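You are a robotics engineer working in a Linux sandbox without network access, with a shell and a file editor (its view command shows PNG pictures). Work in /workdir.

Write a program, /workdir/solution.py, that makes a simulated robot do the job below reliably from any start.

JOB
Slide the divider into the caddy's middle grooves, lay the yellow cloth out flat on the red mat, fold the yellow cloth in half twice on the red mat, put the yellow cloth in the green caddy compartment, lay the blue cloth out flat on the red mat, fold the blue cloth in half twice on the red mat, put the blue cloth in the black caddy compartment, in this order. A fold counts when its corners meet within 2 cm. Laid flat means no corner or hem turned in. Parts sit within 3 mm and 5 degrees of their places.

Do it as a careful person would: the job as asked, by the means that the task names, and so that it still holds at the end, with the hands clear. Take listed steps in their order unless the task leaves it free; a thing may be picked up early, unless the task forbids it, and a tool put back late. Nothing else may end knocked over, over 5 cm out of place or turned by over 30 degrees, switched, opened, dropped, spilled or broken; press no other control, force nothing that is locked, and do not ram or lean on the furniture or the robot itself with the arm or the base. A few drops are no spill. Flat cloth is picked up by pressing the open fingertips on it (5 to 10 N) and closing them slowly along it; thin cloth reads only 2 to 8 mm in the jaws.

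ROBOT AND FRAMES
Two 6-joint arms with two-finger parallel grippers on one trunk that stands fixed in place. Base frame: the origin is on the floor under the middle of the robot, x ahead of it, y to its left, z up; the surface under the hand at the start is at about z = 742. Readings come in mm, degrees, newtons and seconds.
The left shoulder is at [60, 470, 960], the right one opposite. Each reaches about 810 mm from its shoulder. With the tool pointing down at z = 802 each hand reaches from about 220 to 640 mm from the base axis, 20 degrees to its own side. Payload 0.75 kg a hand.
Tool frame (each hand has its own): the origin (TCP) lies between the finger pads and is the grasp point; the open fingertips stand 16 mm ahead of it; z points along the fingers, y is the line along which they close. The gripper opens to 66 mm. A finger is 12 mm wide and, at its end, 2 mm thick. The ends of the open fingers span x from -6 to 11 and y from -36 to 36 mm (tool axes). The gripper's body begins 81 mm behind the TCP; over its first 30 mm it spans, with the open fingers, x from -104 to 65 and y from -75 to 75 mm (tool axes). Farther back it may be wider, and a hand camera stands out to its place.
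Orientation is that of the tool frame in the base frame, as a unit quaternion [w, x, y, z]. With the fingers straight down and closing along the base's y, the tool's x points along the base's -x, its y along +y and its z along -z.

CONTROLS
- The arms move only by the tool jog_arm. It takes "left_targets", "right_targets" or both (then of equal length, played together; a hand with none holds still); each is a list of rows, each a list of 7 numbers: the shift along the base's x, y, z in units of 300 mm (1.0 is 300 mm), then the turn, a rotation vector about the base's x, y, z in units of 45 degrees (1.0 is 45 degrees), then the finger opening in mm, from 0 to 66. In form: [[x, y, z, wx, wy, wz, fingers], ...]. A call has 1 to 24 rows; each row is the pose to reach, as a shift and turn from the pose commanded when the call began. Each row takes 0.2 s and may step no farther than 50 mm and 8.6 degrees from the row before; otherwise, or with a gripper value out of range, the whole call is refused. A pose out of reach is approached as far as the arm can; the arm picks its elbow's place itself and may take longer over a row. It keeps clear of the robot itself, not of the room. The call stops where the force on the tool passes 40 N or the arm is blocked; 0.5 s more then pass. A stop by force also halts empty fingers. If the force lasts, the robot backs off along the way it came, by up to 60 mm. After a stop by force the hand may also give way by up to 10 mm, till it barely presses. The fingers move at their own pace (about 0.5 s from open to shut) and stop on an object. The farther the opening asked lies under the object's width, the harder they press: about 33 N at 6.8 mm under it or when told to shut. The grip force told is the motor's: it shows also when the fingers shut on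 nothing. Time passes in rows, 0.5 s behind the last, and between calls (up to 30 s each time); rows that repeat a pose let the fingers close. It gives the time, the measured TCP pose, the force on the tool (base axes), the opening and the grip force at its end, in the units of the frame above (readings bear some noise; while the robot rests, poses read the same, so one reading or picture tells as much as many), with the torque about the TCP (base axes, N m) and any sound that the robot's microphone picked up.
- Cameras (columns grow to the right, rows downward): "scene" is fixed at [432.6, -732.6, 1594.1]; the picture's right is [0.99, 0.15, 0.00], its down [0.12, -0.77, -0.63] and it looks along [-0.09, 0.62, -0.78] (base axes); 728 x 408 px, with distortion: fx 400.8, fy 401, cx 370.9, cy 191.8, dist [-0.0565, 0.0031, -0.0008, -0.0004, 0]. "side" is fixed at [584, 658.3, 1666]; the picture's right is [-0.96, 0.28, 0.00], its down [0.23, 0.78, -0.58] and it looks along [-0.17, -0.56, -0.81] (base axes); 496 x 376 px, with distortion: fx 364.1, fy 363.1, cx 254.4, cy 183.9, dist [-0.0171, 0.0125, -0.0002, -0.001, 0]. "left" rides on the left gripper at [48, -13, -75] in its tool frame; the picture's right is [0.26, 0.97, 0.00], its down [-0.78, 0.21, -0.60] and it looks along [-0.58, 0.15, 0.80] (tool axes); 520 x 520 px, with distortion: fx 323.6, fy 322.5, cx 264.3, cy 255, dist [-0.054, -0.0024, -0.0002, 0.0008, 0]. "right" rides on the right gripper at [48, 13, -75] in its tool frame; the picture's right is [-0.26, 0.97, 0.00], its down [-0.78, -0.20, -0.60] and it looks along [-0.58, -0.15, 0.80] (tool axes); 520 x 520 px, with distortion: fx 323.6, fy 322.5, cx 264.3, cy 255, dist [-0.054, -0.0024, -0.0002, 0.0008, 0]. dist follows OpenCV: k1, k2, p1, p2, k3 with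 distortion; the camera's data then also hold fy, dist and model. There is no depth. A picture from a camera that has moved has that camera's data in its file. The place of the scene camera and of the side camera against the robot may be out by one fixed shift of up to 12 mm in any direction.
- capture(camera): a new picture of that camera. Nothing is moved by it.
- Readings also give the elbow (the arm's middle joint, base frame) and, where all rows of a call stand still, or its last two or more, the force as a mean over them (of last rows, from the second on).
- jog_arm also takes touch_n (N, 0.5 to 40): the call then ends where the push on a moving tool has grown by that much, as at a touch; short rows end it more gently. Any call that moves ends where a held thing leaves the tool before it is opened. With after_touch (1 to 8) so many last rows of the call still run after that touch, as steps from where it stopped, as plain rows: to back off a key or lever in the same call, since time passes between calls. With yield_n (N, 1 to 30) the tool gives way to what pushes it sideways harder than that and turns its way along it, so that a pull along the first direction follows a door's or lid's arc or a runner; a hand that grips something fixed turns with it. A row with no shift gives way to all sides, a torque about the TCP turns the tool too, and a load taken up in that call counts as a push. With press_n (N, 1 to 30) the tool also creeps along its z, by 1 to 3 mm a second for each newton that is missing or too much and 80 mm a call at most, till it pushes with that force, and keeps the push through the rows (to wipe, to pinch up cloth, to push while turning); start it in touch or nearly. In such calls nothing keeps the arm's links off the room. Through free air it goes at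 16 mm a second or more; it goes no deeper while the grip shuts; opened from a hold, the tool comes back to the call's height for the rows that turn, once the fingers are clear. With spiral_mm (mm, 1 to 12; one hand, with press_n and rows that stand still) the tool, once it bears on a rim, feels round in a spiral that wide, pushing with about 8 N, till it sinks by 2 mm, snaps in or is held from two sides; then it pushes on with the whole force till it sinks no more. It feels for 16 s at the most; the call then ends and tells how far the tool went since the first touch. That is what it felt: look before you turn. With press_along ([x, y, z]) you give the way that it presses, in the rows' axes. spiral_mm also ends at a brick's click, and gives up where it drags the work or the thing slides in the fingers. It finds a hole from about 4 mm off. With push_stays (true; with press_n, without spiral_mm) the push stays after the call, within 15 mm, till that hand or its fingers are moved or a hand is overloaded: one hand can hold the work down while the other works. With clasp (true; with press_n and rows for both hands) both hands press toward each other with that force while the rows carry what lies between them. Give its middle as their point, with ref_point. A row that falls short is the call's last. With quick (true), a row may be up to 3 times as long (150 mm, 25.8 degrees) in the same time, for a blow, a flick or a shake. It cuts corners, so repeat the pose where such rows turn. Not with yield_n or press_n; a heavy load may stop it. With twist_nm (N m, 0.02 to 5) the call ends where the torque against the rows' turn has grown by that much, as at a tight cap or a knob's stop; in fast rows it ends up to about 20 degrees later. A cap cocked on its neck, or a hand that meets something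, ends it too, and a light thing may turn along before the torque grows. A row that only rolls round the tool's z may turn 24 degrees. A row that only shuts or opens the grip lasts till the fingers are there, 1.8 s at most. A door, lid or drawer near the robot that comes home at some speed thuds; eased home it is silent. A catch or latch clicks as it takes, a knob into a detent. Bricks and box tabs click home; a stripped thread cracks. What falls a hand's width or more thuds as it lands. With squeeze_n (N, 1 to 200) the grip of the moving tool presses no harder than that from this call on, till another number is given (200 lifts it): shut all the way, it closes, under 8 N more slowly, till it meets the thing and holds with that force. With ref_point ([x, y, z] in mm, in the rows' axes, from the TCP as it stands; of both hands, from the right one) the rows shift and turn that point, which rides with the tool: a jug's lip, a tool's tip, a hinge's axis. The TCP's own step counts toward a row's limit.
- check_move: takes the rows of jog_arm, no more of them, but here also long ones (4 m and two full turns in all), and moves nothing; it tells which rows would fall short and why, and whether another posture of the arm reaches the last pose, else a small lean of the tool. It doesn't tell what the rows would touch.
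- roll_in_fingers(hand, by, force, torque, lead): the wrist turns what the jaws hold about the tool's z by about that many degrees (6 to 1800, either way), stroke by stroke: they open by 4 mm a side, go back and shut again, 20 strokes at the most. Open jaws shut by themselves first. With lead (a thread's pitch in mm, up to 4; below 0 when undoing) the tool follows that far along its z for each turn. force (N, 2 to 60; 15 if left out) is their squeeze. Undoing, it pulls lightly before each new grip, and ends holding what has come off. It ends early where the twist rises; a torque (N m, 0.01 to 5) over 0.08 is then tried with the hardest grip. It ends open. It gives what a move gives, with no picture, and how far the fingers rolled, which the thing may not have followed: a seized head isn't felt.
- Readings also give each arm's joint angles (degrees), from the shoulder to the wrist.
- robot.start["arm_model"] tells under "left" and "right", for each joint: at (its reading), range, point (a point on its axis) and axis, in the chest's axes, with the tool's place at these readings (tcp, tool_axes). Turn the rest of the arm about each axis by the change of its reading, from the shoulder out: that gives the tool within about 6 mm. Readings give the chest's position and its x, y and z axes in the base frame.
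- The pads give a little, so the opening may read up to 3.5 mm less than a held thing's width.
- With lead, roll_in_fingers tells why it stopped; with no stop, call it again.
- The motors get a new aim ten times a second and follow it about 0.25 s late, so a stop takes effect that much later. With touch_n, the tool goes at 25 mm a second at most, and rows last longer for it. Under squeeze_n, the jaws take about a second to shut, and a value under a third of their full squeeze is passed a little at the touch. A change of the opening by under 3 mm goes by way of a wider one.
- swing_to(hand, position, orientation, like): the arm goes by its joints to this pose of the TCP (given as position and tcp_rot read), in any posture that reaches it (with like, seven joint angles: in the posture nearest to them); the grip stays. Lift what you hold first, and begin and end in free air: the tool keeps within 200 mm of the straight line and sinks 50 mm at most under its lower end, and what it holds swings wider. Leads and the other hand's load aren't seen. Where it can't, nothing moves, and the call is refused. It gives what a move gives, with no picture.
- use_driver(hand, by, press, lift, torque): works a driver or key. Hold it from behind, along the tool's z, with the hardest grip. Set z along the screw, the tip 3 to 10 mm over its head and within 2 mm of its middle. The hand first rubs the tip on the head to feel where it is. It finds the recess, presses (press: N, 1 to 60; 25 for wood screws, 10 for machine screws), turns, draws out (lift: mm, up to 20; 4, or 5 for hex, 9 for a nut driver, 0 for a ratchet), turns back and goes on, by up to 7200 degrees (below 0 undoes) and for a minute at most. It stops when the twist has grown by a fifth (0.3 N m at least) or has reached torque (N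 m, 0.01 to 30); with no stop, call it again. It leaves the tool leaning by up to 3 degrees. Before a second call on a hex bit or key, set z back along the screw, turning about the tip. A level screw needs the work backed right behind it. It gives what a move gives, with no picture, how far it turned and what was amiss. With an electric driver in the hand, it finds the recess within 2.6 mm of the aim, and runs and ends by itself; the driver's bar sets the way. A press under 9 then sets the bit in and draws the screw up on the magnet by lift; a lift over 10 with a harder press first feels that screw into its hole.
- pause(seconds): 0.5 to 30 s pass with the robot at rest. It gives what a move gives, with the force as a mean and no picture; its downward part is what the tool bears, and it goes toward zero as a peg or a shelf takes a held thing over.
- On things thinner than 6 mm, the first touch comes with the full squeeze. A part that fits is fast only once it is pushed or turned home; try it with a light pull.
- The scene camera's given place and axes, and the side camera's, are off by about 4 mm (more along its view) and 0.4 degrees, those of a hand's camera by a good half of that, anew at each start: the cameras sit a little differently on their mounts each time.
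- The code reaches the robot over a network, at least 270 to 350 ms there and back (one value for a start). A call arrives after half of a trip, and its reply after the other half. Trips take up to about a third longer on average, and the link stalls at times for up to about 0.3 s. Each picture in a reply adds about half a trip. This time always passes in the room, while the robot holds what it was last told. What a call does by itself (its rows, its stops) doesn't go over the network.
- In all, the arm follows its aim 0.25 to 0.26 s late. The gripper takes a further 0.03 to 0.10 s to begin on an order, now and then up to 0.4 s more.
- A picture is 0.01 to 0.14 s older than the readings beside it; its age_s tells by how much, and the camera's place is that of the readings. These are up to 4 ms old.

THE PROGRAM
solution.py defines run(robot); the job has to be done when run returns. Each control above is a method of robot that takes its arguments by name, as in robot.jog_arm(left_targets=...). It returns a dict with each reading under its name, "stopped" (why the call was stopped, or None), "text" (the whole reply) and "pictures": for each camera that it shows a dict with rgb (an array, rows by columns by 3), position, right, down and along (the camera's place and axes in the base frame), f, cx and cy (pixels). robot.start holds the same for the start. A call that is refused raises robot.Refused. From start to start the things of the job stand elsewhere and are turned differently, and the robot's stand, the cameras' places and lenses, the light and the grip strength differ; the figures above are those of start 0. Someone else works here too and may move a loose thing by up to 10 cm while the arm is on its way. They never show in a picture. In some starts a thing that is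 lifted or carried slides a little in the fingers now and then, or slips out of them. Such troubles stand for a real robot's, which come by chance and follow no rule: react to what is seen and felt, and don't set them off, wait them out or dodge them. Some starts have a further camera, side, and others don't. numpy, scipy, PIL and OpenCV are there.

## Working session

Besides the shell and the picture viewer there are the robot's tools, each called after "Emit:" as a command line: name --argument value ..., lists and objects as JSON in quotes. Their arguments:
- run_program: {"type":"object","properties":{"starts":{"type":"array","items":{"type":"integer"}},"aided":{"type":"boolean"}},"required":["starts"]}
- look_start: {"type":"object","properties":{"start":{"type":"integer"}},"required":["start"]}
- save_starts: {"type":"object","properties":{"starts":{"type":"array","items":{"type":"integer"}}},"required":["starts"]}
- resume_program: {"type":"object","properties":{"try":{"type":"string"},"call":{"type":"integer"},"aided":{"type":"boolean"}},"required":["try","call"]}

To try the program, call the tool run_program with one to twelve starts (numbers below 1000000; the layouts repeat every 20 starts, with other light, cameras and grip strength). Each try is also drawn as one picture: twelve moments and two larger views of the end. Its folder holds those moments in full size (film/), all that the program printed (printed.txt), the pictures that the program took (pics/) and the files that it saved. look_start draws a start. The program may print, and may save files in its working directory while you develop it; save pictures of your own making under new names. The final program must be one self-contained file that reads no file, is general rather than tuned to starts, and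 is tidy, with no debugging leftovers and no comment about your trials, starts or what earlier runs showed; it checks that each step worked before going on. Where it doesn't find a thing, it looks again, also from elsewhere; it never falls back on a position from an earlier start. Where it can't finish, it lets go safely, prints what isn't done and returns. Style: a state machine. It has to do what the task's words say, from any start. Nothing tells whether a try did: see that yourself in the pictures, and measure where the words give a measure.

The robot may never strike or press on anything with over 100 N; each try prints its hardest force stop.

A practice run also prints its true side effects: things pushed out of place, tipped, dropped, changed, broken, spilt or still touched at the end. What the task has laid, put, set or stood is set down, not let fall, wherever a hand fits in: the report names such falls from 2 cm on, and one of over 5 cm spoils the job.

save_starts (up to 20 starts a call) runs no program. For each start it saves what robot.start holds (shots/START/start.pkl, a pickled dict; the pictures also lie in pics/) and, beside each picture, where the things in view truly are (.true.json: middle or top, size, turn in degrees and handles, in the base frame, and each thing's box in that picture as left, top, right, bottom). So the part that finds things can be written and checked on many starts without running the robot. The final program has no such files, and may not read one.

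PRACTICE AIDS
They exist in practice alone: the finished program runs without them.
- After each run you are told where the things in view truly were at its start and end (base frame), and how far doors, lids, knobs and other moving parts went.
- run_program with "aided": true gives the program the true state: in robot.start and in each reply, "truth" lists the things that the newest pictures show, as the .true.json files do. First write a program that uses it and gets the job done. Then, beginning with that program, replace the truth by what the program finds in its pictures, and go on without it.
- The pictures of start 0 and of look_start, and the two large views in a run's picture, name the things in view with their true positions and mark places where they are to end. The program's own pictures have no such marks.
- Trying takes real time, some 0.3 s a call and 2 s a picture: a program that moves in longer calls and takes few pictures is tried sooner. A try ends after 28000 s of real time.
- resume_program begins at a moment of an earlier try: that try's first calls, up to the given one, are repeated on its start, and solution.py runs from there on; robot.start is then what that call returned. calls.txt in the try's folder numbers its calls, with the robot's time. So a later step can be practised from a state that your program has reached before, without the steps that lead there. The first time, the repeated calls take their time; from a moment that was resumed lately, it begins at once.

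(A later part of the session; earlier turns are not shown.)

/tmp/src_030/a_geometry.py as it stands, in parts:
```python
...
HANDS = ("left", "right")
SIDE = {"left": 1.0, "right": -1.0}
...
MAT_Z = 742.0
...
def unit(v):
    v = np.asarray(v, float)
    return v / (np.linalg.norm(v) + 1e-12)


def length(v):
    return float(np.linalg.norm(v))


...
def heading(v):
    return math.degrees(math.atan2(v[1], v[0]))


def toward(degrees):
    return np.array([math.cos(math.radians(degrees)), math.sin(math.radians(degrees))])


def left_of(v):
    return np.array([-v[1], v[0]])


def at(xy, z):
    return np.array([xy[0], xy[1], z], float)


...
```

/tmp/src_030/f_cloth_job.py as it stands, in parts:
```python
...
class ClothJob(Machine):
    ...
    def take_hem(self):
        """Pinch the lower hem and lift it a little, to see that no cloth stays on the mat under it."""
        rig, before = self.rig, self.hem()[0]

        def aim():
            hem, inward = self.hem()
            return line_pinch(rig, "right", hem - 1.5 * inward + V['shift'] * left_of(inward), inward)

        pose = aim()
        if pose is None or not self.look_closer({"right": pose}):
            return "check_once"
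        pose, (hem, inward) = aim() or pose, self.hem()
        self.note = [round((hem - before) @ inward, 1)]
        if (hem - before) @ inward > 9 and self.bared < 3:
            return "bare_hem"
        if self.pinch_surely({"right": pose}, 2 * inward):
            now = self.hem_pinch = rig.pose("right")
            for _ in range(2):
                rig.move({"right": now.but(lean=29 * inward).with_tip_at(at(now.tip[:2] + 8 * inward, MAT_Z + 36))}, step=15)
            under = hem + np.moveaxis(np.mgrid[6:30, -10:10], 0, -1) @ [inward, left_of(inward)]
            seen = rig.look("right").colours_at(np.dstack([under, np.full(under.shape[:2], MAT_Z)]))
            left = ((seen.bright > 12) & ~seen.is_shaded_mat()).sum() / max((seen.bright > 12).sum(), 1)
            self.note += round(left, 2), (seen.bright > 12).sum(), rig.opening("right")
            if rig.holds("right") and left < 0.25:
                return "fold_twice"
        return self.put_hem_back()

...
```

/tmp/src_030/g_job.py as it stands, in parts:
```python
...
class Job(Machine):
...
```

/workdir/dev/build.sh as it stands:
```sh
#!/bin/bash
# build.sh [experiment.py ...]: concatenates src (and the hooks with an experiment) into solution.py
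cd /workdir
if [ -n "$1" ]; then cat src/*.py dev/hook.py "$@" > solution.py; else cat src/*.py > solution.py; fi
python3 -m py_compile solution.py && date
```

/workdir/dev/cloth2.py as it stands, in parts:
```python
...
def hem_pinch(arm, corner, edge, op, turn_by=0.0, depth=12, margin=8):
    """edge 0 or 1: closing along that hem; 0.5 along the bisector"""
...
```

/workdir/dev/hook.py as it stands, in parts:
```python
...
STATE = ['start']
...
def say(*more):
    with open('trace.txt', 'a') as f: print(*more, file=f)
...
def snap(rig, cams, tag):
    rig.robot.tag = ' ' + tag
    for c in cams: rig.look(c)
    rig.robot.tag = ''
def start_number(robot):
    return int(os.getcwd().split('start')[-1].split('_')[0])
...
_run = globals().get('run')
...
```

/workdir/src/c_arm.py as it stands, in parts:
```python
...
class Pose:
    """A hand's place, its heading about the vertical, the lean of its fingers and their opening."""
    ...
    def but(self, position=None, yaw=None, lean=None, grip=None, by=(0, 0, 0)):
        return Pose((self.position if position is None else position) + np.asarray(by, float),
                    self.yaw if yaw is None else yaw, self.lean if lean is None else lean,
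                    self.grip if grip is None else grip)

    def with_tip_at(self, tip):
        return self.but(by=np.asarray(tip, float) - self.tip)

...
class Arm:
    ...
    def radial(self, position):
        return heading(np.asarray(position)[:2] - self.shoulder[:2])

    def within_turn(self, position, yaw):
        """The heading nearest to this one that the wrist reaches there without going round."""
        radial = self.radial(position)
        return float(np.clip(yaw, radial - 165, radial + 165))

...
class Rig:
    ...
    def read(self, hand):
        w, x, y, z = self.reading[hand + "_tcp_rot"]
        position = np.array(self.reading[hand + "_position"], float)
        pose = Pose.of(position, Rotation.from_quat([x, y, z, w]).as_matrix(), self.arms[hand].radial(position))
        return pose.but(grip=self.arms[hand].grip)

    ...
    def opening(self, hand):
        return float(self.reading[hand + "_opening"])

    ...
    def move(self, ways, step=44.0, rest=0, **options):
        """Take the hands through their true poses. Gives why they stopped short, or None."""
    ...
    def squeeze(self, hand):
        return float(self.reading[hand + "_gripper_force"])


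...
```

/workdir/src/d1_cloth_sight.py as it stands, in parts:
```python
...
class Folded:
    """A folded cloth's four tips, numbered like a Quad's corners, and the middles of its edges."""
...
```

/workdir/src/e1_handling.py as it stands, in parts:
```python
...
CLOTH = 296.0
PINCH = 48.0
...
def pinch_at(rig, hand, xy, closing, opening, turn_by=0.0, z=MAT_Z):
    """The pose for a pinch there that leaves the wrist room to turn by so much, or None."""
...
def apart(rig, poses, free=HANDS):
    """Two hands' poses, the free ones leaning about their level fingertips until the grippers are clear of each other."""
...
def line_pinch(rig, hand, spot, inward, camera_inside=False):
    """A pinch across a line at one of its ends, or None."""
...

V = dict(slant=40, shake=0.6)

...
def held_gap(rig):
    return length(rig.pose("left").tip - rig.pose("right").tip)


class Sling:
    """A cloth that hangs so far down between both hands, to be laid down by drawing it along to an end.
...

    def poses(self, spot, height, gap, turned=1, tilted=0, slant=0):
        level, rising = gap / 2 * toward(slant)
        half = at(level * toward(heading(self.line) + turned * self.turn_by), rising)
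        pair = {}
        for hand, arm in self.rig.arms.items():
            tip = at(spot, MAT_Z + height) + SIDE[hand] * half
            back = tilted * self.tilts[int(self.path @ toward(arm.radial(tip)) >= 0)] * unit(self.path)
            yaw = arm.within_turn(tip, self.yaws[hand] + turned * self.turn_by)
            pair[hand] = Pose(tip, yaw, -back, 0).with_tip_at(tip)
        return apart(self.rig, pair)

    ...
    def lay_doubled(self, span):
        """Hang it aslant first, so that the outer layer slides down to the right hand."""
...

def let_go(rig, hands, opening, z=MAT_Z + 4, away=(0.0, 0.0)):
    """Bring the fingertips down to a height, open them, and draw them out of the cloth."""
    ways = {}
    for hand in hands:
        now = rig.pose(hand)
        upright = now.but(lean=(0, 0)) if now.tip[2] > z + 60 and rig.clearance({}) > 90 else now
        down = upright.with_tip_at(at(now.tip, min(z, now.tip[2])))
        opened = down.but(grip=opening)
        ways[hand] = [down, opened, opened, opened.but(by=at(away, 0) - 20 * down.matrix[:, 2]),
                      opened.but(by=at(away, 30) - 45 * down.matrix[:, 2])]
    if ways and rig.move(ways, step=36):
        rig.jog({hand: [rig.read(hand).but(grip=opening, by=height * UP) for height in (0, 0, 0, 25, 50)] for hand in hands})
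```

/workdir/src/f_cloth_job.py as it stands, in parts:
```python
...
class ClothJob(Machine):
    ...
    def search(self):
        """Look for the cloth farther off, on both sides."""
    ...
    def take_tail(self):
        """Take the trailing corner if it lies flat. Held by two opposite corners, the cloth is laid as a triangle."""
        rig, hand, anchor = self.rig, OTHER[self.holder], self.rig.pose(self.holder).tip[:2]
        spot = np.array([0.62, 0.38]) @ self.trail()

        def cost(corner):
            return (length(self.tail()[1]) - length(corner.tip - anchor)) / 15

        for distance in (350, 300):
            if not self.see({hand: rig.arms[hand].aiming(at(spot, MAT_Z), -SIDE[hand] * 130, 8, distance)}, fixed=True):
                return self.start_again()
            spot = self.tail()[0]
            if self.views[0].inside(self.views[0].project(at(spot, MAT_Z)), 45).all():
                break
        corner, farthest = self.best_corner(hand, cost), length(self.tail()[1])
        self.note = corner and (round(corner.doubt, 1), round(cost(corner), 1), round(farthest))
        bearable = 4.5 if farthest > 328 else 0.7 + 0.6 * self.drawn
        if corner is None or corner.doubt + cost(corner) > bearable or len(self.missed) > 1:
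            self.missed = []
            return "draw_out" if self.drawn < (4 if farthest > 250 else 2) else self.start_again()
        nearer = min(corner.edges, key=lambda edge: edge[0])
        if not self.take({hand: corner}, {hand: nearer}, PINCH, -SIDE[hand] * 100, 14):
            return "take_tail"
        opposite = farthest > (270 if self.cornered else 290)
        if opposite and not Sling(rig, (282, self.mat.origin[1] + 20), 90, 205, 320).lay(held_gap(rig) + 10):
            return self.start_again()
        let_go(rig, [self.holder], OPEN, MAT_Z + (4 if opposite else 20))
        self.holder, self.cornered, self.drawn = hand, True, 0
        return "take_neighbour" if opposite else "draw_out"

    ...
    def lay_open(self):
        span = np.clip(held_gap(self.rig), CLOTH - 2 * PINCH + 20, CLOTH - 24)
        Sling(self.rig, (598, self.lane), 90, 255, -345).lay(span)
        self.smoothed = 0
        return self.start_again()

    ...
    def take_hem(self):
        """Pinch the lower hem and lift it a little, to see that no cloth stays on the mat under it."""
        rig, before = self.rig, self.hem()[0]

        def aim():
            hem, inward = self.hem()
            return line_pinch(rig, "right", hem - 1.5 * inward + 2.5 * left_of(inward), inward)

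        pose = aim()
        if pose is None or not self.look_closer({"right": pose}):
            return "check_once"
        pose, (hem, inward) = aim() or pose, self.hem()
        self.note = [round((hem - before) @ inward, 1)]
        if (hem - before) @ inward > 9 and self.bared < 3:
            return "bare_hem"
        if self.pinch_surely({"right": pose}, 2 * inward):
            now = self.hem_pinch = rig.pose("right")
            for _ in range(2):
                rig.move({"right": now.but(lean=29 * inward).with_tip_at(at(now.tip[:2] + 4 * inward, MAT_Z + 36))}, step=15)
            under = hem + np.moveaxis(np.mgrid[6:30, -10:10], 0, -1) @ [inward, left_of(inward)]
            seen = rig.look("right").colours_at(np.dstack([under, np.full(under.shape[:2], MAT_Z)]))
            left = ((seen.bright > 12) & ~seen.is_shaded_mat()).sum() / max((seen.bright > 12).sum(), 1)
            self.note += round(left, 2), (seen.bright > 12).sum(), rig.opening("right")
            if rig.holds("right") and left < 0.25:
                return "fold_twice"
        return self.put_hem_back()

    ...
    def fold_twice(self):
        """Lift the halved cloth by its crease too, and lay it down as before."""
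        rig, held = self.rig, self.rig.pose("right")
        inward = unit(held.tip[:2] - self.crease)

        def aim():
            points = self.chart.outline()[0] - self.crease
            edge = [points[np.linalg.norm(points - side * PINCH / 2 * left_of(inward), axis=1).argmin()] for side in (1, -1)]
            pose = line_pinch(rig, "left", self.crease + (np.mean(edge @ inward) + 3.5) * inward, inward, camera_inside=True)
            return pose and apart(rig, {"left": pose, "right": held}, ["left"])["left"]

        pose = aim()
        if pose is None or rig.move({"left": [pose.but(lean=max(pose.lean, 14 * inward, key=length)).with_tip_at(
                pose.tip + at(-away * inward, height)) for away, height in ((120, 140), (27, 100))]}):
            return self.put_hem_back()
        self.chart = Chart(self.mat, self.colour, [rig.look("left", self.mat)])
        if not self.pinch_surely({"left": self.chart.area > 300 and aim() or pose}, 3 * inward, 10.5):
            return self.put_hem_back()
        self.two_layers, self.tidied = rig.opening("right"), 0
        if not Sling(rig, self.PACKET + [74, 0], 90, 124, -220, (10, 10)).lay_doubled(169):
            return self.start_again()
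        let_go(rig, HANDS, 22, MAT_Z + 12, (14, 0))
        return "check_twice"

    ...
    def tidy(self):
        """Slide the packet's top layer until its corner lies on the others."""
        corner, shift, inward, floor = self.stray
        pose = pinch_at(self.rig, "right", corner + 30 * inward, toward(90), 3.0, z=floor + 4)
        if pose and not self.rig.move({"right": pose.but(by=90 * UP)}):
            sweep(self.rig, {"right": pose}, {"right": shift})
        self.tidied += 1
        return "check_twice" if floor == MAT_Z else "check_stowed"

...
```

```bash
cd /workdir; cp -r src /tmp/src_031; python3 - <<'E'
import re
p='src/e1_handling.py'; s=open(p).read()
s=s.replace("V = dict(slant=40, shake=0.6)","V = dict(opening=40, depth=-3, lean=7, high=36, inward=4)")
a=s.index("    def poses(self, spot"); b=s.index("def let_go")
s=s[:a]+'''    def poses(self, spot, height, gap, turned=1, tilted=0):
        half = gap / 2 * toward(heading(self.line) + turned * self.turn_by)
        pair = {}
        for hand, arm in self.rig.arms.items():
            tip = at(spot + SIDE[hand] * half, MAT_Z + height)
            back = tilted * self.tilts[int(self.path @ toward(arm.radial(tip)) >= 0)] * unit(self.path)
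            yaw = arm.within_turn(tip, self.yaws[hand] + turned * self.turn_by)
            pair[hand] = Pose(tip, yaw, -back, 0).with_tip_at(tip)
        return apart(self.rig, pair)

    def follow(self, pairs, step, rest=0):
        stopped = self.rig.move({hand: [pair[hand] for pair in pairs] for hand in HANDS}, step, rest)
        return not stopped and all(map(self.rig.holds, HANDS))

    def lift(self, span):
        return self.follow([self.poses(self.middle, 100, np.clip(length(self.line), span - 25, span) - 6, 0.1),
                            self.poses((self.middle + self.start) / 2, self.hang + 60, span - 8, 0.7),
                            self.poses(self.start, self.hang + 35, span - 6)], 40, 2)

    def lower(self, span, spare):
        """The hem lands on a gentle slope, so that it trails."""
        landed = 1 - (self.hang - 50 - spare) / length(self.path)
        return self.follow([self.poses(self.start + share * self.path, height, span - 4, tilted=share)
                            for share, height in ((landed, self.hang - 40), (1, 7 + self.hang / 30 + spare))],
                           20 + self.hang / 18)

    def lay(self, span, spare=0):
        return self.lift(span) and self.lower(span, spare)


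'''+s[b:]
open(p,'w').write(s)
p='src/f_cloth_job.py'; s=open(p).read()
s=s.replace("bearable = 4.5 if farthest > 328 else 0.7 + 0.6 * self.drawn","bearable = 9 if farthest > (328 if self.visits[\"take_tail\"] == 1 else 305) else 0.7 + 0.6 * self.drawn")
s=s.replace('''        span = np.clip(held_gap(self.rig), CLOTH - 2 * PINCH + 20, CLOTH - 24)
        Sling(self.rig, (598, self.lane), 90, 255, -345).lay(span)
''','''        """Draw the cloth over the mat on both its faces, which rubs a flap open on either."""
        span = np.clip(held_gap(self.rig), CLOTH - 2 * PINCH + 20, CLOTH - 24)
        if Sling(self.rig, (285, self.lane), 90, 215, 240).lay(span - 8, 75):
            Sling(self.rig, (598, self.lane), 90, 255, -345).lay(span)
''')
s=s.replace("at(now.tip[:2] + 4 * inward, MAT_Z + 36))}, step=15)","at(now.tip[:2] + 8 * inward, MAT_Z + 36))}, step=15)")
s=s.replace('''        rig, held = self.rig, self.rig.pose("right")
        inward = unit(held.tip[:2] - self.crease)
''','''        rig, held = self.rig, self.rig.pose("right")
        inward = unit(held.tip[:2] - self.crease)
        if V['high'] > 40:
            rig.move({"right": held.with_tip_at(at(self.hem_pinch.tip[:2] - V['inward'] * inward, MAT_Z + V['high']))}, step=12)
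            held = rig.pose("right")
''')
s=s.replace('''side * PINCH / 2 * left_of(inward), axis=1).argmin()] for side in (1, -1)]
            pose = line_pinch(rig, "left", self.crease + (np.mean(edge @ inward) + 3.5) * inward, inward, camera_inside=True)
''','''side * V['opening'] / 2 * left_of(inward), axis=1).argmin()] for side in (1, -1)]
            pose = line_pinch(rig, "left", self.crease + (np.mean(edge @ inward) + V['depth']) * inward, inward, camera_inside=True)
            pose = pose and pose.but(grip=V['opening'], lean=max(pose.lean, V['lean'] * inward, key=length)).with_tip_at(pose.tip)
''')
s=s.replace("3 * inward, 10.5):","3 * inward, 9):")
s=s.replace(".lay_doubled(169):",".lay(np.clip(held_gap(rig) + 20, 150, 158)):")
s=s.replace('''pose = pinch_at(self.rig, "right", corner + 30 * inward, toward(90), 3.0, z=floor + 4)''','''pose = pinch_at(self.rig, "right", corner + 30 * inward, toward(90), 12.0, z=floor + 4)''')
open(p,'w').write(s)
E
grep -n "def lay" -A26 /tmp/src_030/e1_handling.py; grep -h "fold_twice1 " runs/030_start2{24,29,22}/trace.txt | grep -E "lay|n14" | sed -E 's/ +/ /g' | cut -c1-260
```

```text
155:def lay(rig, end, chord, span, hang, travel, tilt=0.0, tilt_out=0.0):
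156-    """Let the cloth hang between both hands, and lay it down by drawing it along to an end.
157-
158-    The line from the right hand to the left turns to the heading chord. A travel above zero goes
159-    to the left of that line. The hem lands on a gentle slope, so that it trails. Gives whether
160-    both hands still hold.
161-    """
162-    now = {hand: rig.pose(hand) for hand in HANDS}
163-    line = (now["left"].tip - now["right"].tip)[:2]
164-    middle = now["right"].tip[:2] + line / 2
165-    turn_by = wrap(chord - heading(line))
166-    path = travel * toward(chord + 90)
167-    start = end - path
168-
169-    def poses(spot, height, turned, gap, tilted):
170-        pair = {}
171-        for hand, arm in rig.arms.items():
172-            tip = at(spot + SIDE[hand] * toward(heading(line) + turned * turn_by) * gap / 2, MAT_Z + height)
173-            back = tilted * tilt * unit(path) * (1 if path @ toward(arm.radial(tip)) < 0 else tilt_out)
174-            pair[hand] = Pose(tip, arm.within_turn(tip, now[hand].yaw + turned * turn_by), -back, 0).with_tip_at(tip)
175-        return apart(rig, pair)
176-
177-    rise = [(middle, 100, 0.1, np.clip(length(line), span - 25, span) - 6, 0), ((middle + start) / 2, hang + 60, 0.7, span - 8, 0),
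178-            (start, hang + 35, 1, span - 6, 0)]
179-    landed = 1 - (hang - 50) / abs(travel)
180-    fall = [(start + share * path, height, 1, span - 4, share) for share, height in ((landed, hang - 40), (1, 7 + hang / 30))]
181-    for stations, step, rest in ((rise, 40, 2), (fall, 20 + hang / 18, 0)):
#338 b:fold_twice1 pinch_surely.pinch.pinch t=640.2 n14 | l tip[429.5 83.4 743.4] aim[434.1 87. 743.5] yaw92 lean[-1. -0.] F[ 2. -4. 8.] o8.6 g21
#343 b:fold_twice1 lay t=654.1 n13 | l tip[247.3 31.9 891.2] aim[246.1 32.7 900.8] yaw88 lean[ -1. -13.] F[ 4. -8. -1.] o1.8 g33 | r tip[ 253.8 -113.3 911.3] aim[ 245.9 -117.8 899.8] yaw85 lean[ 2. 14.] F[ 4. 7. -0.] o1.6 g26
#344 b:fold_twice1 lay t=657.2 n11 | l tip[451.2 31.3 755.5] aim[466. 33.6 752.8] yaw87 lean[-10. -15.] F[-9. 5. 2.] o1.8 g32 | r tip[ 453.7 -113.8 750.8] aim[ 465.3 -118. 751.8] yaw85 lean[-9. 14.] F[-8. -3. 2.] o1.6 g25
#218 y:fold_twice1 pinch_surely.pinch.pinch t=449.1 n14 | l tip[430.4 94.3 743.3] aim[429.1 95.8 743.3] yaw90 lean[-0. 0.] F[-2. 2. 9.] o1.7 g33
#220 y:fold_twice1 lay t=453.2 n13 | l tip[243.9 35.2 887. ] aim[246.8 34.2 900.2] yaw91 lean[ -0. -13.] F[ 3. -7. -2.] o1.6 g33 | r tip[ 252.6 -114.6 908.4] aim[ 246. -117.7 900.7] yaw90 lean[ 1. 14.] F[ 4. 7. -2.] o1.4 g33
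#221 y:fold_twice1 lay t=456.5 n11 | l tip[460.1 32.6 753.7] aim[466. 34.8 752.4] yaw92 lean[ -9. -15.] F[-8. 5. 2.] o1.9 g33 | r tip[ 458.7 -116.7 755.9] aim[ 465.9 -118.5 752.9] yaw90 lean[-10. 14.] F[-7. -4. 2.] o1.4 g33
#185 b:fold_twice1 pinch_surely.pinch.pinch t=368.0 n14 | l tip[433.1 80. 744.3] aim[434. 86.6 744.2] yaw90 lean[ 0. -1.] F[-2. 0. 10.] o8.8 g13
#190 b:fold_twice1 lay t=377.7 n13 | l tip[246.8 30.1 887.5] aim[246. 29.7 900.9] yaw89 lean[ -1. -15.] F[ 2. -6. -1.] o1.7 g32 | r tip[ 252.2 -109.4 907.7] aim[ 246.2 -113.7 900.9] yaw89 lean[ 1. 16.] F[ 4. 6. -0.] o1.5 g32
#191 b:fold_twice1 lay t=380.8 n11 | l tip[456.1 28.6 757.3] aim[465.9 30.6 753. ] yaw90 lean[ -9. -18.] F[-10. 6. 2.] o1.7 g32 | r tip[ 456.9 -113.1 755.7] aim[ 466. -114.7 753. ] yaw89 lean[-10. 16.] F[-6. -3. 1.] o1.5 g32
```

```bash
cd /workdir; sed -i 's/.lay(np.clip(held_gap(rig) + 20, 150, 158)):/.lay(156):/' src/f_cloth_job.py; cat > dev/e26.py <<'E'
_tidy = ClothJob.is_tidy
def is_tidy(self, tip, floor):
    t = Folded(self.chart).tips
    self.rig.robot.tag = ' corner %d %.0f ' % (tip, floor + 5) + ' '.join('%.1f' % v for v in t.ravel())
    out = _tidy(self, tip, floor); self.rig.robot.tag = ''
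    return out
ClothJob.is_tidy = is_tidy
_stowed = ClothJob.check_stowed
def check_stowed(self):
    _stowed(self)
    return 'done'
ClothJob.check_stowed = check_stowed
ClothJob.LIMITS.update(peel=0, take_packet=2)
_init = ClothJob.__init__
ClothJob.__init__ = lambda self, rig, mat, caddy, colour, side: _init(self, rig, mat, caddy, colour, side if colour == 'yellow' else -side)
_td = touch_down
def touch_down(rig, poses, *a):
    out = _td(rig, poses, *a)
    if re.search('fold_twice|packet', STATE[0]): snap(rig, list(poses), 'landed')
    return out
_follow = Sling.follow
def follow(self, pairs, step, rest=0):
    out = _follow(self, pairs, step, rest)
    if 'neighbour' in STATE[0]: snap(self.rig, ['scene'], 'hang')
    return out
Sling.follow = follow
_pinch = pinch
def pinch(rig, poses, shifts=None, press=7):
    out = _pinch(rig, poses, shifts, press)
    say('PINCH', STATE[0], out, [(h, rig.opening(h), rig.squeeze(h), (rig.pose(h).tip - poses[h].tip).round(1).tolist()) for h in poses])
    if re.search('twice|packet', STATE[0]): snap(rig, list(poses), 'shut')
    return out
def experiment(robot):
    global CLOCK, K; CLOCK = 370; K = start_number(robot) % 12
    V.update(zip(('opening', 'depth', 'lean', 'high', 'inward'), [(40, -1.5, 7, 36, 0), (40, -4, 7, 36, 0), (48, -3, 7, 36, 0), (40, -2, 7, 70, 30), (34, -2, 7, 70, 30), (40, -3, 0, 36, 0)][K % 6]))
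    Job.STEPS = {k: Job.STEPS[k] for k in ('set_divider', 'stow_blue' if K < 4 else 'stow_yellow')}
    _run(robot)
E
dev/build.sh dev/e26.py; cd dev; G="==|Error|MOVE|neighbour.*lay|fold_twice|REACH" python3 fake_states.py 3 2>&1 | sed -E 's/ +/ /g' | cut -c1-230 | tail -50
```

```text
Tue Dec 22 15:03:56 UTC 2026
== d:find_mat1 -> set_divider t=11 real=1 
== d:set_divider1 -> stow_blue t=11 real=1 
== b:inspect1 -> take_any t=16 real=1 17k [131 131 131 131] m1 r1 
== b:take_any1 -> draw_out t=28 real=2 ([-28.0, 240.0], 0.3)
== b:draw_out1 -> take_tail t=44 real=2 
== b:take_tail1 -> take_neighbour t=70 real=2 (2.6, -0.1, 375)
#64 b:take_neighbour1 lay_open.lay.lift.follow.follow t=91.9 n16 | l tip[527.2 132.1 990.5] aim[527.2 132.1 990.5] yaw-95 lean[ 4. -3.] F[ 1. -1. -0.] o1.3 g30 | r tip[ 524.9 -123. 992.1] aim[ 524.9 -123. 992.1] yaw109 lean[11. 8.
#66 b:take_neighbour1 lay_open.lay.lower.follow.follow t=94.7 n10 | l tip[284.7 132.5 830.2] aim[284.7 132.5 830.2] yaw-94 lean[-0. -0.] F[ 1. -1. -0.] o1.3 g30 | r tip[ 285. -123.9 831.2] aim[ 285. -123.9 831.2] yaw110 lean[ 0. -
#68 b:take_neighbour1 lay_open.lay.lift.follow.follow t=97.6 n10 | l tip[ 253.9 135.9 1031.4] aim[ 253.9 135.9 1031.4] yaw-95 lean[-0. -0.] F[ 1. -1. -0.] o1.3 g30 | r tip[ 253. -126.9 1032. ] aim[ 253. -126.9 1032. ] yaw109 lean[
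#70 b:take_neighbour1 lay_open.lay.lower.follow.follow t=101.2 n14 | l tip[599.3 136. 755.1] aim[599.3 136. 755.1] yaw-95 lean[ 5. -3.] F[ 1. -1. -0.] o1.3 g30 | r tip[ 597.9 -128. 757.7] aim[ 597.9 -128. 757.7] yaw109 lean[13. 8.
#72 b:take_neighbour1 lay_open.start_again.let_go t=103.3 n6 | l tip[597. 136.9 828.7] aim[597. 136.9 828.7] yaw-96 lean[ 6. -4.] F[ 1. -1. -0.] o66.0 g30 | r tip[ 588. -134.1 831.2] aim[ 588. -134.1 831.2] yaw109 lean[13. 8.] F[-
== b:take_neighbour1 -> inspect t=103 real=3 
== b:inspect2 -> smooth t=106 real=3 78k [291 271 291 271] m1 r1 
== b:smooth1 -> inspect t=126 real=3 
== b:inspect3 -> unroll t=128 real=3 78k [297 265 297 265] m1 r1 
== b:unroll1 -> inspect t=139 real=4 
== b:inspect4 -> pull t=142 real=4 82k [297 277 297 277] m1 r1 
== b:pull1 -> inspect t=152 real=4 
== b:inspect5 -> comb t=155 real=4 88k [297 297 297 297] m11 r8@3 
== b:comb1 -> inspect t=168 real=4 (3, [1.0, 1.0, 1.0, 11.0])
== b:inspect6 -> comb t=172 real=4 88k [297 297 297 297] m11 r8@3 
== b:comb2 -> inspect t=185 real=4 (3, [1.0, 1.0, 1.0, 11.0])
== b:inspect7 -> fold_once t=189 real=4 88k [297 297 297 297] m1 r1@0 
== b:fold_once1 -> check_once t=210 real=5 
== b:check_once1 -> bare_hem t=215 real=5 44.3k [148 295 147 295] b[1 1 1 1] [[148.0, 147.0], [148.0, 147.0]]
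== b:bare_hem1 -> take_hem t=225 real=5 
== b:take_hem1 -> fold_twice t=238 real=5 [np.float64(0.0), np.float64(0.0), np.int64(414), 1.3]
#150 b:fold_twice1 t=239.3 n4 | r tip[425. -39.8 812. ] aim[425. -39.8 812. ] yaw90 lean[-0. 29.] F[-0. -0. -0.] o1.3 g30
#151 b:fold_twice1 t=245.0 n24 | l tip[423.2 205.3 920.7] aim[423.2 205.3 920.7] yaw30 lean[ -0. -10.] F[ 1. -1. -0.] o47.1 g30
#152 b:fold_twice1 t=248.2 n12 | l tip[426. 108. 842.3] aim[426. 108. 842.3] yaw89 lean[ -0. -14.] F[ 1. -1. -0.] o40.0 g30
#154 b:fold_twice1 pinch_surely.pinch.pinch.touch_down.touch_down t=249.9 n4 | l tip[442. 80.5 780.1] aim[442. 80.5 780.1] yaw89 lean[-1. -7.] F[ 1. -1. -0.] o40.0 g30
#155 b:fold_twice1 pinch_surely.pinch.pinch.touch_down.touch_down t=251.3 n3 | l tip[433.8 80.7 761.1] aim[433.8 80.7 761.1] yaw89 lean[-1. -7.] F[ 1. -1. -0.] o40.0 g30
#156 b:fold_twice1 pinch_surely.pinch.pinch.touch_down.touch_down t=252.8 n3 | l tip[425.6 80.8 742.1] aim[425.6 80.8 742.1] yaw89 lean[-1. -7.] F[ 1. -1. -0.] o40.0 g30
#158 b:fold_twice1 pinch_surely.pinch.pinch t=256.4 n14 | l tip[425.6 80.8 742.1] aim[425.6 80.8 742.1] yaw89 lean[-1. -7.] F[ 1. -1. -0.] o1.3 g30
PINCH b:fold_twice1 True [('left', 1.3, 30.0, [-0.3, -2.0, -0.9])]
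#160 b:fold_twice1 lay.lift.follow.follow t=259.7 n12 | l tip[245.7 31.4 900.4] aim[245.7 31.4 900.4] yaw89 lean[ -0. -14.] F[ 1. -1. -0.] o1.3 g30 | r tip[ 246. -117.1 901. ] aim[ 246. -117.1 901. ] yaw91 lean[-0. 14.] F[-0. -0. 
#161 b:fold_twice1 lay.lower.follow.follow t=262.7 n11 | l tip[465.8 31.7 752.6] aim[465.8 31.7 752.6] yaw89 lean[-10. -14.] F[ 1. -1. -0.] o1.3 g30 | r tip[ 466. -118.1 753.1] aim[ 466. -118.1 753.1] yaw91 lean[-10. 14.] F[-0. -0
#162 b:fold_twice1 let_go t=264.8 n6 | l tip[488.1 40.6 825. ] aim[488.1 40.6 825. ] yaw88 lean[-11. -14.] F[ 1. -1. -0.] o22.0 g30 | r tip[ 487.9 -128.9 826.1] aim[ 487.9 -128.9 826.1] yaw91 lean[-10. 14.] F[-0. -0. -0.] o22.0 g3
== b:fold_twice1 -> check_twice t=265 real=5 
== b:check_twice1 -> tidy t=275 real=6 22.2k [148 147 147 147] b[1 1 1 1] [11.0, 11.0]
== b:tidy1 -> check_twice t=288 real=6 
== b:check_twice2 -> take_packet t=294 real=6 22.2k [148 147 147 147] b[1 1 1 1] [0.0, 0.0]
== b:take_packet1 -> stow t=319 real=7 (2.3, 1.3)
== b:stow1 -> check_stowed t=331 real=7 
== b:check_stowed1 -> tidy t=338 real=7 22.8k [150 149 149 149] b[1 1 1 1] [-11.0, -11.0]
== b:check_stowed1 -> done t=338 real=7 
The job is done.
```

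Emit:
run_program --starts '[246,247,248,249,250,251,252,253,254,255,256,257]'

```text
start 246: the program ran to its end; ended at 460 s after 243 calls; force stops 0; side effects: none; picture: runs/032_start246/film.png
truly, at the start (base frame, mm): divider middle [385.0, -253.0, 770.0], turned 9.0 degrees; yellow cloth middle [319.0, 320.0, 761.0]; red mat top [400.0, 0.0, 742.0], turned -90.0 degrees; green caddy compartment top [297.0, -405.0, 747.0], turned -90.0 degrees; blue cloth middle [538.0, 335.0, 757.0]; black caddy compartment top [513.0, -405.0, 747.0], turned -90.0 degrees; slotted rest middle [385.0, -253.0, 749.0], turned 9.0 degrees
truly, at the end (base frame, mm): divider middle [402.0, -410.0, 771.0], turned 90.0 degrees; yellow cloth middle [289.0, -405.0, 752.0]; red mat top [400.0, 0.0, 742.0], turned -90.0 degrees; green caddy compartment top [294.0, -410.0, 747.0], turned -90.0 degrees; blue cloth middle [538.0, 335.0, 757.0]; black caddy compartment top [510.0, -411.0, 747.0], turned -90.0 degrees; wooden caddy middle [402.0, -410.0, 761.0], turned -90.0 degrees; slotted rest middle [385.0, -252.0, 749.0], turned 9.0 degrees; battery tea light middle [270.0, -660.0, 758.0], turned -90.0 degrees; toadstool roof middle [440.0, -715.0, 768.0], turned -90.0 degrees
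The job is done.

start 247: the program ran to its end; ended at 477 s after 236 calls; force stops 0; side effects: none; picture: runs/032_start247/film.png
truly, at the start (base frame, mm): divider middle [372.0, -252.0, 770.0], turned -2.0 degrees; yellow cloth middle [319.0, 320.0, 761.0]; red mat top [400.0, 0.0, 742.0], turned -90.0 degrees; green caddy compartment top [297.0, -405.0, 747.0], turned -90.0 degrees; blue cloth middle [538.0, 335.0, 757.0]; black caddy compartment top [513.0, -405.0, 747.0], turned -90.0 degrees; slotted rest middle [372.0, -252.0, 749.0], turned -2.0 degrees; wooden caddy middle [405.0, -405.0, 761.0], turned -90.0 degrees
truly, at the end (base frame, mm): divider middle [404.0, -413.0, 771.0], turned 90.0 degrees; yellow cloth middle [290.0, -404.0, 752.0]; red mat top [400.0, 0.0, 742.0], turned -90.0 degrees; green caddy compartment top [296.0, -412.0, 747.0], turned -90.0 degrees; blue cloth middle [538.0, 335.0, 757.0]; black caddy compartment top [512.0, -412.0, 747.0], turned -90.0 degrees; wooden caddy middle [404.0, -412.0, 761.0], turned -90.0 degrees; slotted rest middle [371.0, -255.0, 749.0], turned -2.0 degrees; battery tea light middle [270.0, -660.0, 758.0], turned -90.0 degrees; toadstool roof middle [440.0, -715.0, 768.0], turned -90.0 degrees
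The job is done.

start 248: the program ran to its end; ended at 388 s after 180 calls; force stops 0; side effects: none; picture: runs/032_start248/film.png
truly, at the start (base frame, mm): divider middle [326.0, -246.0, 770.0], turned -8.0 degrees; yellow cloth middle [319.0, 320.0, 761.0]; red mat top [400.0, 0.0, 742.0], turned -90.0 degrees; green caddy compartment top [297.0, -405.0, 747.0], turned -90.0 degrees; blue cloth middle [538.0, 335.0, 757.0]; black caddy compartment top [513.0, -405.0, 747.0], turned -90.0 degrees; slotted rest middle [326.0, -246.0, 749.0], turned -8.0 degrees; wooden caddy middle [405.0, -405.0, 761.0], turned -90.0 degrees
truly, at the end (base frame, mm): divider middle [406.0, -413.0, 771.0], turned 90.0 degrees; yellow cloth middle [541.0, 87.0, 754.0]; red mat top [400.0, 0.0, 742.0], turned -90.0 degrees; green caddy compartment top [298.0, -412.0, 747.0], turned -90.0 degrees; blue cloth middle [538.0, 335.0, 757.0]; black caddy compartment top [514.0, -413.0, 747.0], turned -90.0 degrees; wooden caddy middle [406.0, -412.0, 761.0], turned -90.0 degrees; slotted rest middle [324.0, -249.0, 749.0], turned -8.0 degrees; battery tea light middle [270.0, -660.0, 758.0], turned -90.0 degrees; toadstool roof middle [440.0, -715.0, 768.0], turned -90.0 degrees
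Not done: laying out, folding and stowing the yellow cloth

start 249: the program ran to its end; ended at 502 s after 255 calls; force stops 0; side effects: none; picture: runs/032_start249/film.png
truly, at the start (base frame, mm): divider middle [356.0, -261.0, 770.0], turned 1.0 degrees; yellow cloth middle [319.0, 320.0, 761.0]; red mat top [400.0, 0.0, 742.0], turned -90.0 degrees; green caddy compartment top [297.0, -405.0, 747.0], turned -90.0 degrees; blue cloth middle [538.0, 335.0, 757.0]; black caddy compartment top [513.0, -405.0, 747.0], turned -90.0 degrees; slotted rest middle [356.0, -261.0, 749.0], turned 1.0 degrees
truly, at the end (base frame, mm): divider middle [406.0, -411.0, 771.0], turned 90.0 degrees; yellow cloth middle [434.0, 15.0, 752.0]; red mat top [400.0, 0.0, 742.0], turned -90.0 degrees; green caddy compartment top [297.0, -410.0, 747.0], turned -90.0 degrees; blue cloth middle [538.0, 335.0, 757.0]; black caddy compartment top [513.0, -410.0, 747.0], turned -90.0 degrees; wooden caddy middle [405.0, -410.0, 761.0], turned -90.0 degrees; slotted rest middle [356.0, -262.0, 749.0], turned 1.0 degrees; battery tea light middle [270.0, -660.0, 758.0], turned -90.0 degrees
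Not done: laying out, folding and stowing the yellow cloth

start 250: the program ran to its end; ended at 421 s after 215 calls; force stops 0; side effects: none; picture: runs/032_start250/film.png
truly, at the start (base frame, mm): divider middle [356.0, -254.0, 770.0], turned -8.0 degrees; yellow cloth middle [319.0, 320.0, 761.0]; red mat top [400.0, 0.0, 742.0], turned -90.0 degrees; green caddy compartment top [297.0, -405.0, 747.0], turned -90.0 degrees; blue cloth middle [538.0, 335.0, 757.0]; black caddy compartment top [513.0, -405.0, 747.0], turned -90.0 degrees; slotted rest middle [356.0, -254.0, 749.0], turned -8.0 degrees
truly, at the end (base frame, mm): divider middle [404.0, -413.0, 771.0], turned 90.0 degrees; yellow cloth middle [436.0, 36.0, 750.0]; red mat top [400.0, 0.0, 742.0], turned -90.0 degrees; green caddy compartment top [295.0, -412.0, 747.0], turned -90.0 degrees; blue cloth middle [538.0, 335.0, 757.0]; black caddy compartment top [511.0, -414.0, 747.0], turned -90.0 degrees; wooden caddy middle [403.0, -413.0, 761.0], turned -90.0 degrees; slotted rest middle [356.0, -256.0, 749.0], turned -8.0 degrees; battery tea light middle [270.0, -660.0, 758.0], turned -90.0 degrees
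Not done: laying out, folding and stowing the yellow cloth

start 251: the program ran to its end; ended at 505 s after 259 calls; force stops 0; side effects: none; picture: runs/032_start251/film.png
truly, at the start (base frame, mm): divider middle [333.0, -190.0, 770.0], turned 1.0 degrees; yellow cloth middle [369.0, 370.0, 761.0]; red mat top [450.0, 50.0, 742.0], turned -90.0 degrees; green caddy compartment top [347.0, -355.0, 747.0], turned -90.0 degrees; blue cloth middle [588.0, 385.0, 757.0]; black caddy compartment top [563.0, -355.0, 747.0], turned -90.0 degrees; slotted rest middle [333.0, -190.0, 749.0], turned 1.0 degrees; wooden caddy middle [455.0, -355.0, 761.0], turned -90.0 degrees
truly, at the end (base frame, mm): divider middle [450.0, -306.0, 774.0], turned 89.0 degrees; yellow cloth middle [402.0, -37.0, 746.0]; red mat top [450.0, 50.0, 742.0], turned -90.0 degrees; green caddy compartment top [342.0, -304.0, 750.0], turned -91.0 degrees; blue cloth middle [588.0, 385.0, 757.0]; black caddy compartment top [558.0, -307.0, 750.0], turned -91.0 degrees; wooden caddy middle [450.0, -306.0, 764.0], turned -91.0 degrees; slotted rest middle [334.0, -184.0, 749.0], turned -1.0 degrees; battery tea light middle [320.0, -610.0, 758.0], turned -90.0 degrees; toadstool roof middle [490.0, -665.0, 768.0], turned -90.0 degrees; house wall middle [320.0, -705.0, 771.0], turned -90.0 degrees
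Not done: laying out, folding and stowing the yellow cloth

start 252: the program ran to its end; ended at 495 s after 239 calls; force stops 0; side effects: none; picture: runs/032_start252/film.png
truly, at the start (base frame, mm): divider middle [296.0, -251.0, 770.0], turned 8.0 degrees; yellow cloth middle [319.0, 320.0, 761.0]; red mat top [400.0, 0.0, 742.0], turned -90.0 degrees; green caddy compartment top [297.0, -405.0, 747.0], turned -90.0 degrees; blue cloth middle [538.0, 335.0, 757.0]; black caddy compartment top [513.0, -405.0, 747.0], turned -90.0 degrees; slotted rest middle [296.0, -251.0, 749.0], turned 8.0 degrees; wooden caddy middle [405.0, -405.0, 761.0], turned -90.0 degrees
truly, at the end (base frame, mm): divider middle [403.0, -409.0, 771.0], turned 89.0 degrees; yellow cloth middle [320.0, 319.0, 761.0]; red mat top [400.0, 0.0, 742.0], turned -90.0 degrees; green caddy compartment top [295.0, -408.0, 747.0], turned -90.0 degrees; blue cloth middle [286.0, -407.0, 751.0]; black caddy compartment top [511.0, -409.0, 747.0], turned -90.0 degrees; wooden caddy middle [403.0, -409.0, 761.0], turned -90.0 degrees; slotted rest middle [295.0, -252.0, 749.0], turned 8.0 degrees; battery tea light middle [270.0, -660.0, 758.0], turned -90.0 degrees; toadstool roof middle [440.0, -715.0, 768.0], turned -90.0 degrees
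The job is done.

start 253: the program ran to its end; ended at 460 s after 219 calls; force stops 0; side effects: none; picture: runs/032_start253/film.png
truly, at the start (base frame, mm): divider middle [336.0, -243.0, 770.0], turned 5.0 degrees; yellow cloth middle [369.0, 320.0, 761.0]; red mat top [450.0, 0.0, 742.0], turned -90.0 degrees; green caddy compartment top [347.0, -405.0, 747.0], turned -90.0 degrees; blue cloth middle [588.0, 335.0, 757.0]; black caddy compartment top [563.0, -405.0, 747.0], turned -90.0 degrees; slotted rest middle [336.0, -243.0, 749.0], turned 5.0 degrees
truly, at the end (base frame, mm): divider middle [456.0, -411.0, 771.0], turned 90.0 degrees; yellow cloth middle [369.0, 319.0, 761.0]; red mat top [450.0, 0.0, 742.0], turned -90.0 degrees; green caddy compartment top [347.0, -411.0, 747.0], turned -90.0 degrees; blue cloth middle [344.0, -409.0, 752.0]; black caddy compartment top [563.0, -411.0, 747.0], turned -90.0 degrees; wooden caddy middle [455.0, -411.0, 761.0], turned -90.0 degrees; slotted rest middle [336.0, -245.0, 749.0], turned 5.0 degrees; battery tea light middle [320.0, -660.0, 758.0], turned -90.0 degrees
The job is done.

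start 254: the program ran to its end; ended at 484 s after 230 calls; force stops 0; side effects: none; picture: runs/032_start254/film.png
truly, at the start (base frame, mm): divider middle [423.0, -242.0, 770.0], turned -3.0 degrees; yellow cloth middle [319.0, 320.0, 761.0]; red mat top [400.0, 0.0, 742.0], turned -90.0 degrees; green caddy compartment top [297.0, -405.0, 747.0], turned -90.0 degrees; blue cloth middle [538.0, 335.0, 757.0]; black caddy compartment top [513.0, -405.0, 747.0], turned -90.0 degrees; slotted rest middle [423.0, -242.0, 749.0], turned -3.0 degrees; wooden caddy middle [405.0, -405.0, 761.0], turned -90.0 degrees
truly, at the end (base frame, mm): divider middle [404.0, -411.0, 771.0], turned 90.0 degrees; yellow cloth middle [320.0, 319.0, 761.0]; red mat top [400.0, 0.0, 742.0], turned -90.0 degrees; green caddy compartment top [295.0, -410.0, 747.0], turned -90.0 degrees; blue cloth middle [303.0, -420.0, 751.0]; black caddy compartment top [511.0, -411.0, 747.0], turned -90.0 degrees; wooden caddy middle [403.0, -410.0, 761.0], turned -90.0 degrees; slotted rest middle [422.0, -243.0, 749.0], turned -3.0 degrees; battery tea light middle [270.0, -660.0, 758.0], turned -90.0 degrees; toadstool roof middle [440.0, -715.0, 768.0], turned -90.0 degrees
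The job is done.

start 255: the program ran to its end; ended at 485 s after 234 calls; force stops 0; side effects: none; picture: runs/032_start255/film.png
truly, at the start (base frame, mm): divider middle [369.0, -237.0, 770.0], turned 0.0 degrees; yellow cloth middle [319.0, 320.0, 761.0]; red mat top [400.0, 0.0, 742.0], turned -90.0 degrees; green caddy compartment top [297.0, -405.0, 747.0], turned -90.0 degrees; blue cloth middle [538.0, 335.0, 757.0]; black caddy compartment top [513.0, -405.0, 747.0], turned -90.0 degrees; slotted rest middle [369.0, -237.0, 749.0], turned 0.0 degrees; wooden caddy middle [405.0, -405.0, 761.0], turned -90.0 degrees
truly, at the end (base frame, mm): divider middle [403.0, -409.0, 771.0], turned 90.0 degrees; yellow cloth middle [319.0, 319.0, 761.0]; red mat top [400.0, 0.0, 742.0], turned -90.0 degrees; green caddy compartment top [296.0, -409.0, 747.0], turned -90.0 degrees; blue cloth middle [290.0, -402.0, 751.0]; black caddy compartment top [512.0, -409.0, 747.0], turned -90.0 degrees; wooden caddy middle [404.0, -409.0, 761.0], turned -90.0 degrees; slotted rest middle [368.0, -237.0, 749.0], turned 0.0 degrees; battery tea light middle [270.0, -660.0, 758.0], turned -90.0 degrees; toadstool roof middle [440.0, -715.0, 768.0], turned -90.0 degrees
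The job is done.

start 256: the program ran to its end; ended at 502 s after 247 calls; force stops 0; side effects: none; picture: runs/032_start256/film.png
truly, at the start (base frame, mm): divider middle [321.0, -254.0, 770.0], turned 9.0 degrees; yellow cloth middle [319.0, 320.0, 761.0]; red mat top [400.0, 0.0, 742.0], turned -90.0 degrees; green caddy compartment top [297.0, -405.0, 747.0], turned -90.0 degrees; blue cloth middle [538.0, 335.0, 757.0]; black caddy compartment top [513.0, -405.0, 747.0], turned -90.0 degrees; slotted rest middle [321.0, -254.0, 749.0], turned 9.0 degrees; wooden caddy middle [405.0, -405.0, 761.0], turned -90.0 degrees
truly, at the end (base frame, mm): divider middle [405.0, -412.0, 771.0], turned 90.0 degrees; yellow cloth middle [299.0, -407.0, 752.0]; red mat top [400.0, 0.0, 742.0], turned -90.0 degrees; green caddy compartment top [297.0, -411.0, 747.0], turned -90.0 degrees; blue cloth middle [538.0, 335.0, 757.0]; black caddy compartment top [513.0, -412.0, 747.0], turned -90.0 degrees; wooden caddy middle [405.0, -412.0, 761.0], turned -90.0 degrees; slotted rest middle [321.0, -256.0, 749.0], turned 8.0 degrees; battery tea light middle [270.0, -660.0, 758.0], turned -90.0 degrees; toadstool roof middle [440.0, -715.0, 768.0], turned -90.0 degrees
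The job is done.

start 257: the program ran to its end; ended at 407 s after 211 calls; force stops 0; side effects: none; picture: runs/032_start257/film.png
truly, at the start (base frame, mm): divider middle [344.0, -245.0, 770.0], turned -1.0 degrees; yellow cloth middle [319.0, 320.0, 761.0]; red mat top [400.0, 0.0, 742.0], turned -90.0 degrees; green caddy compartment top [297.0, -405.0, 747.0], turned -90.0 degrees; blue cloth middle [538.0, 335.0, 757.0]; black caddy compartment top [513.0, -405.0, 747.0], turned -90.0 degrees; slotted rest middle [344.0, -245.0, 749.0], turned -1.0 degrees; wooden caddy middle [405.0, -405.0, 761.0], turned -90.0 degrees
truly, at the end (base frame, mm): divider middle [403.0, -405.0, 771.0], turned 90.0 degrees; yellow cloth middle [288.0, -403.0, 753.0]; red mat top [400.0, 0.0, 742.0], turned -90.0 degrees; green caddy compartment top [295.0, -405.0, 747.0], turned -90.0 degrees; blue cloth middle [538.0, 335.0, 757.0]; black caddy compartment top [511.0, -406.0, 747.0], turned -90.0 degrees; wooden caddy middle [403.0, -406.0, 761.0], turned -90.0 degrees; slotted rest middle [344.0, -247.0, 749.0], turned -1.0 degrees; battery tea light middle [270.0, -660.0, 758.0], turned -90.0 degrees; toadstool roof middle [440.0, -715.0, 768.0], turned -90.0 degrees
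The job is done.
```

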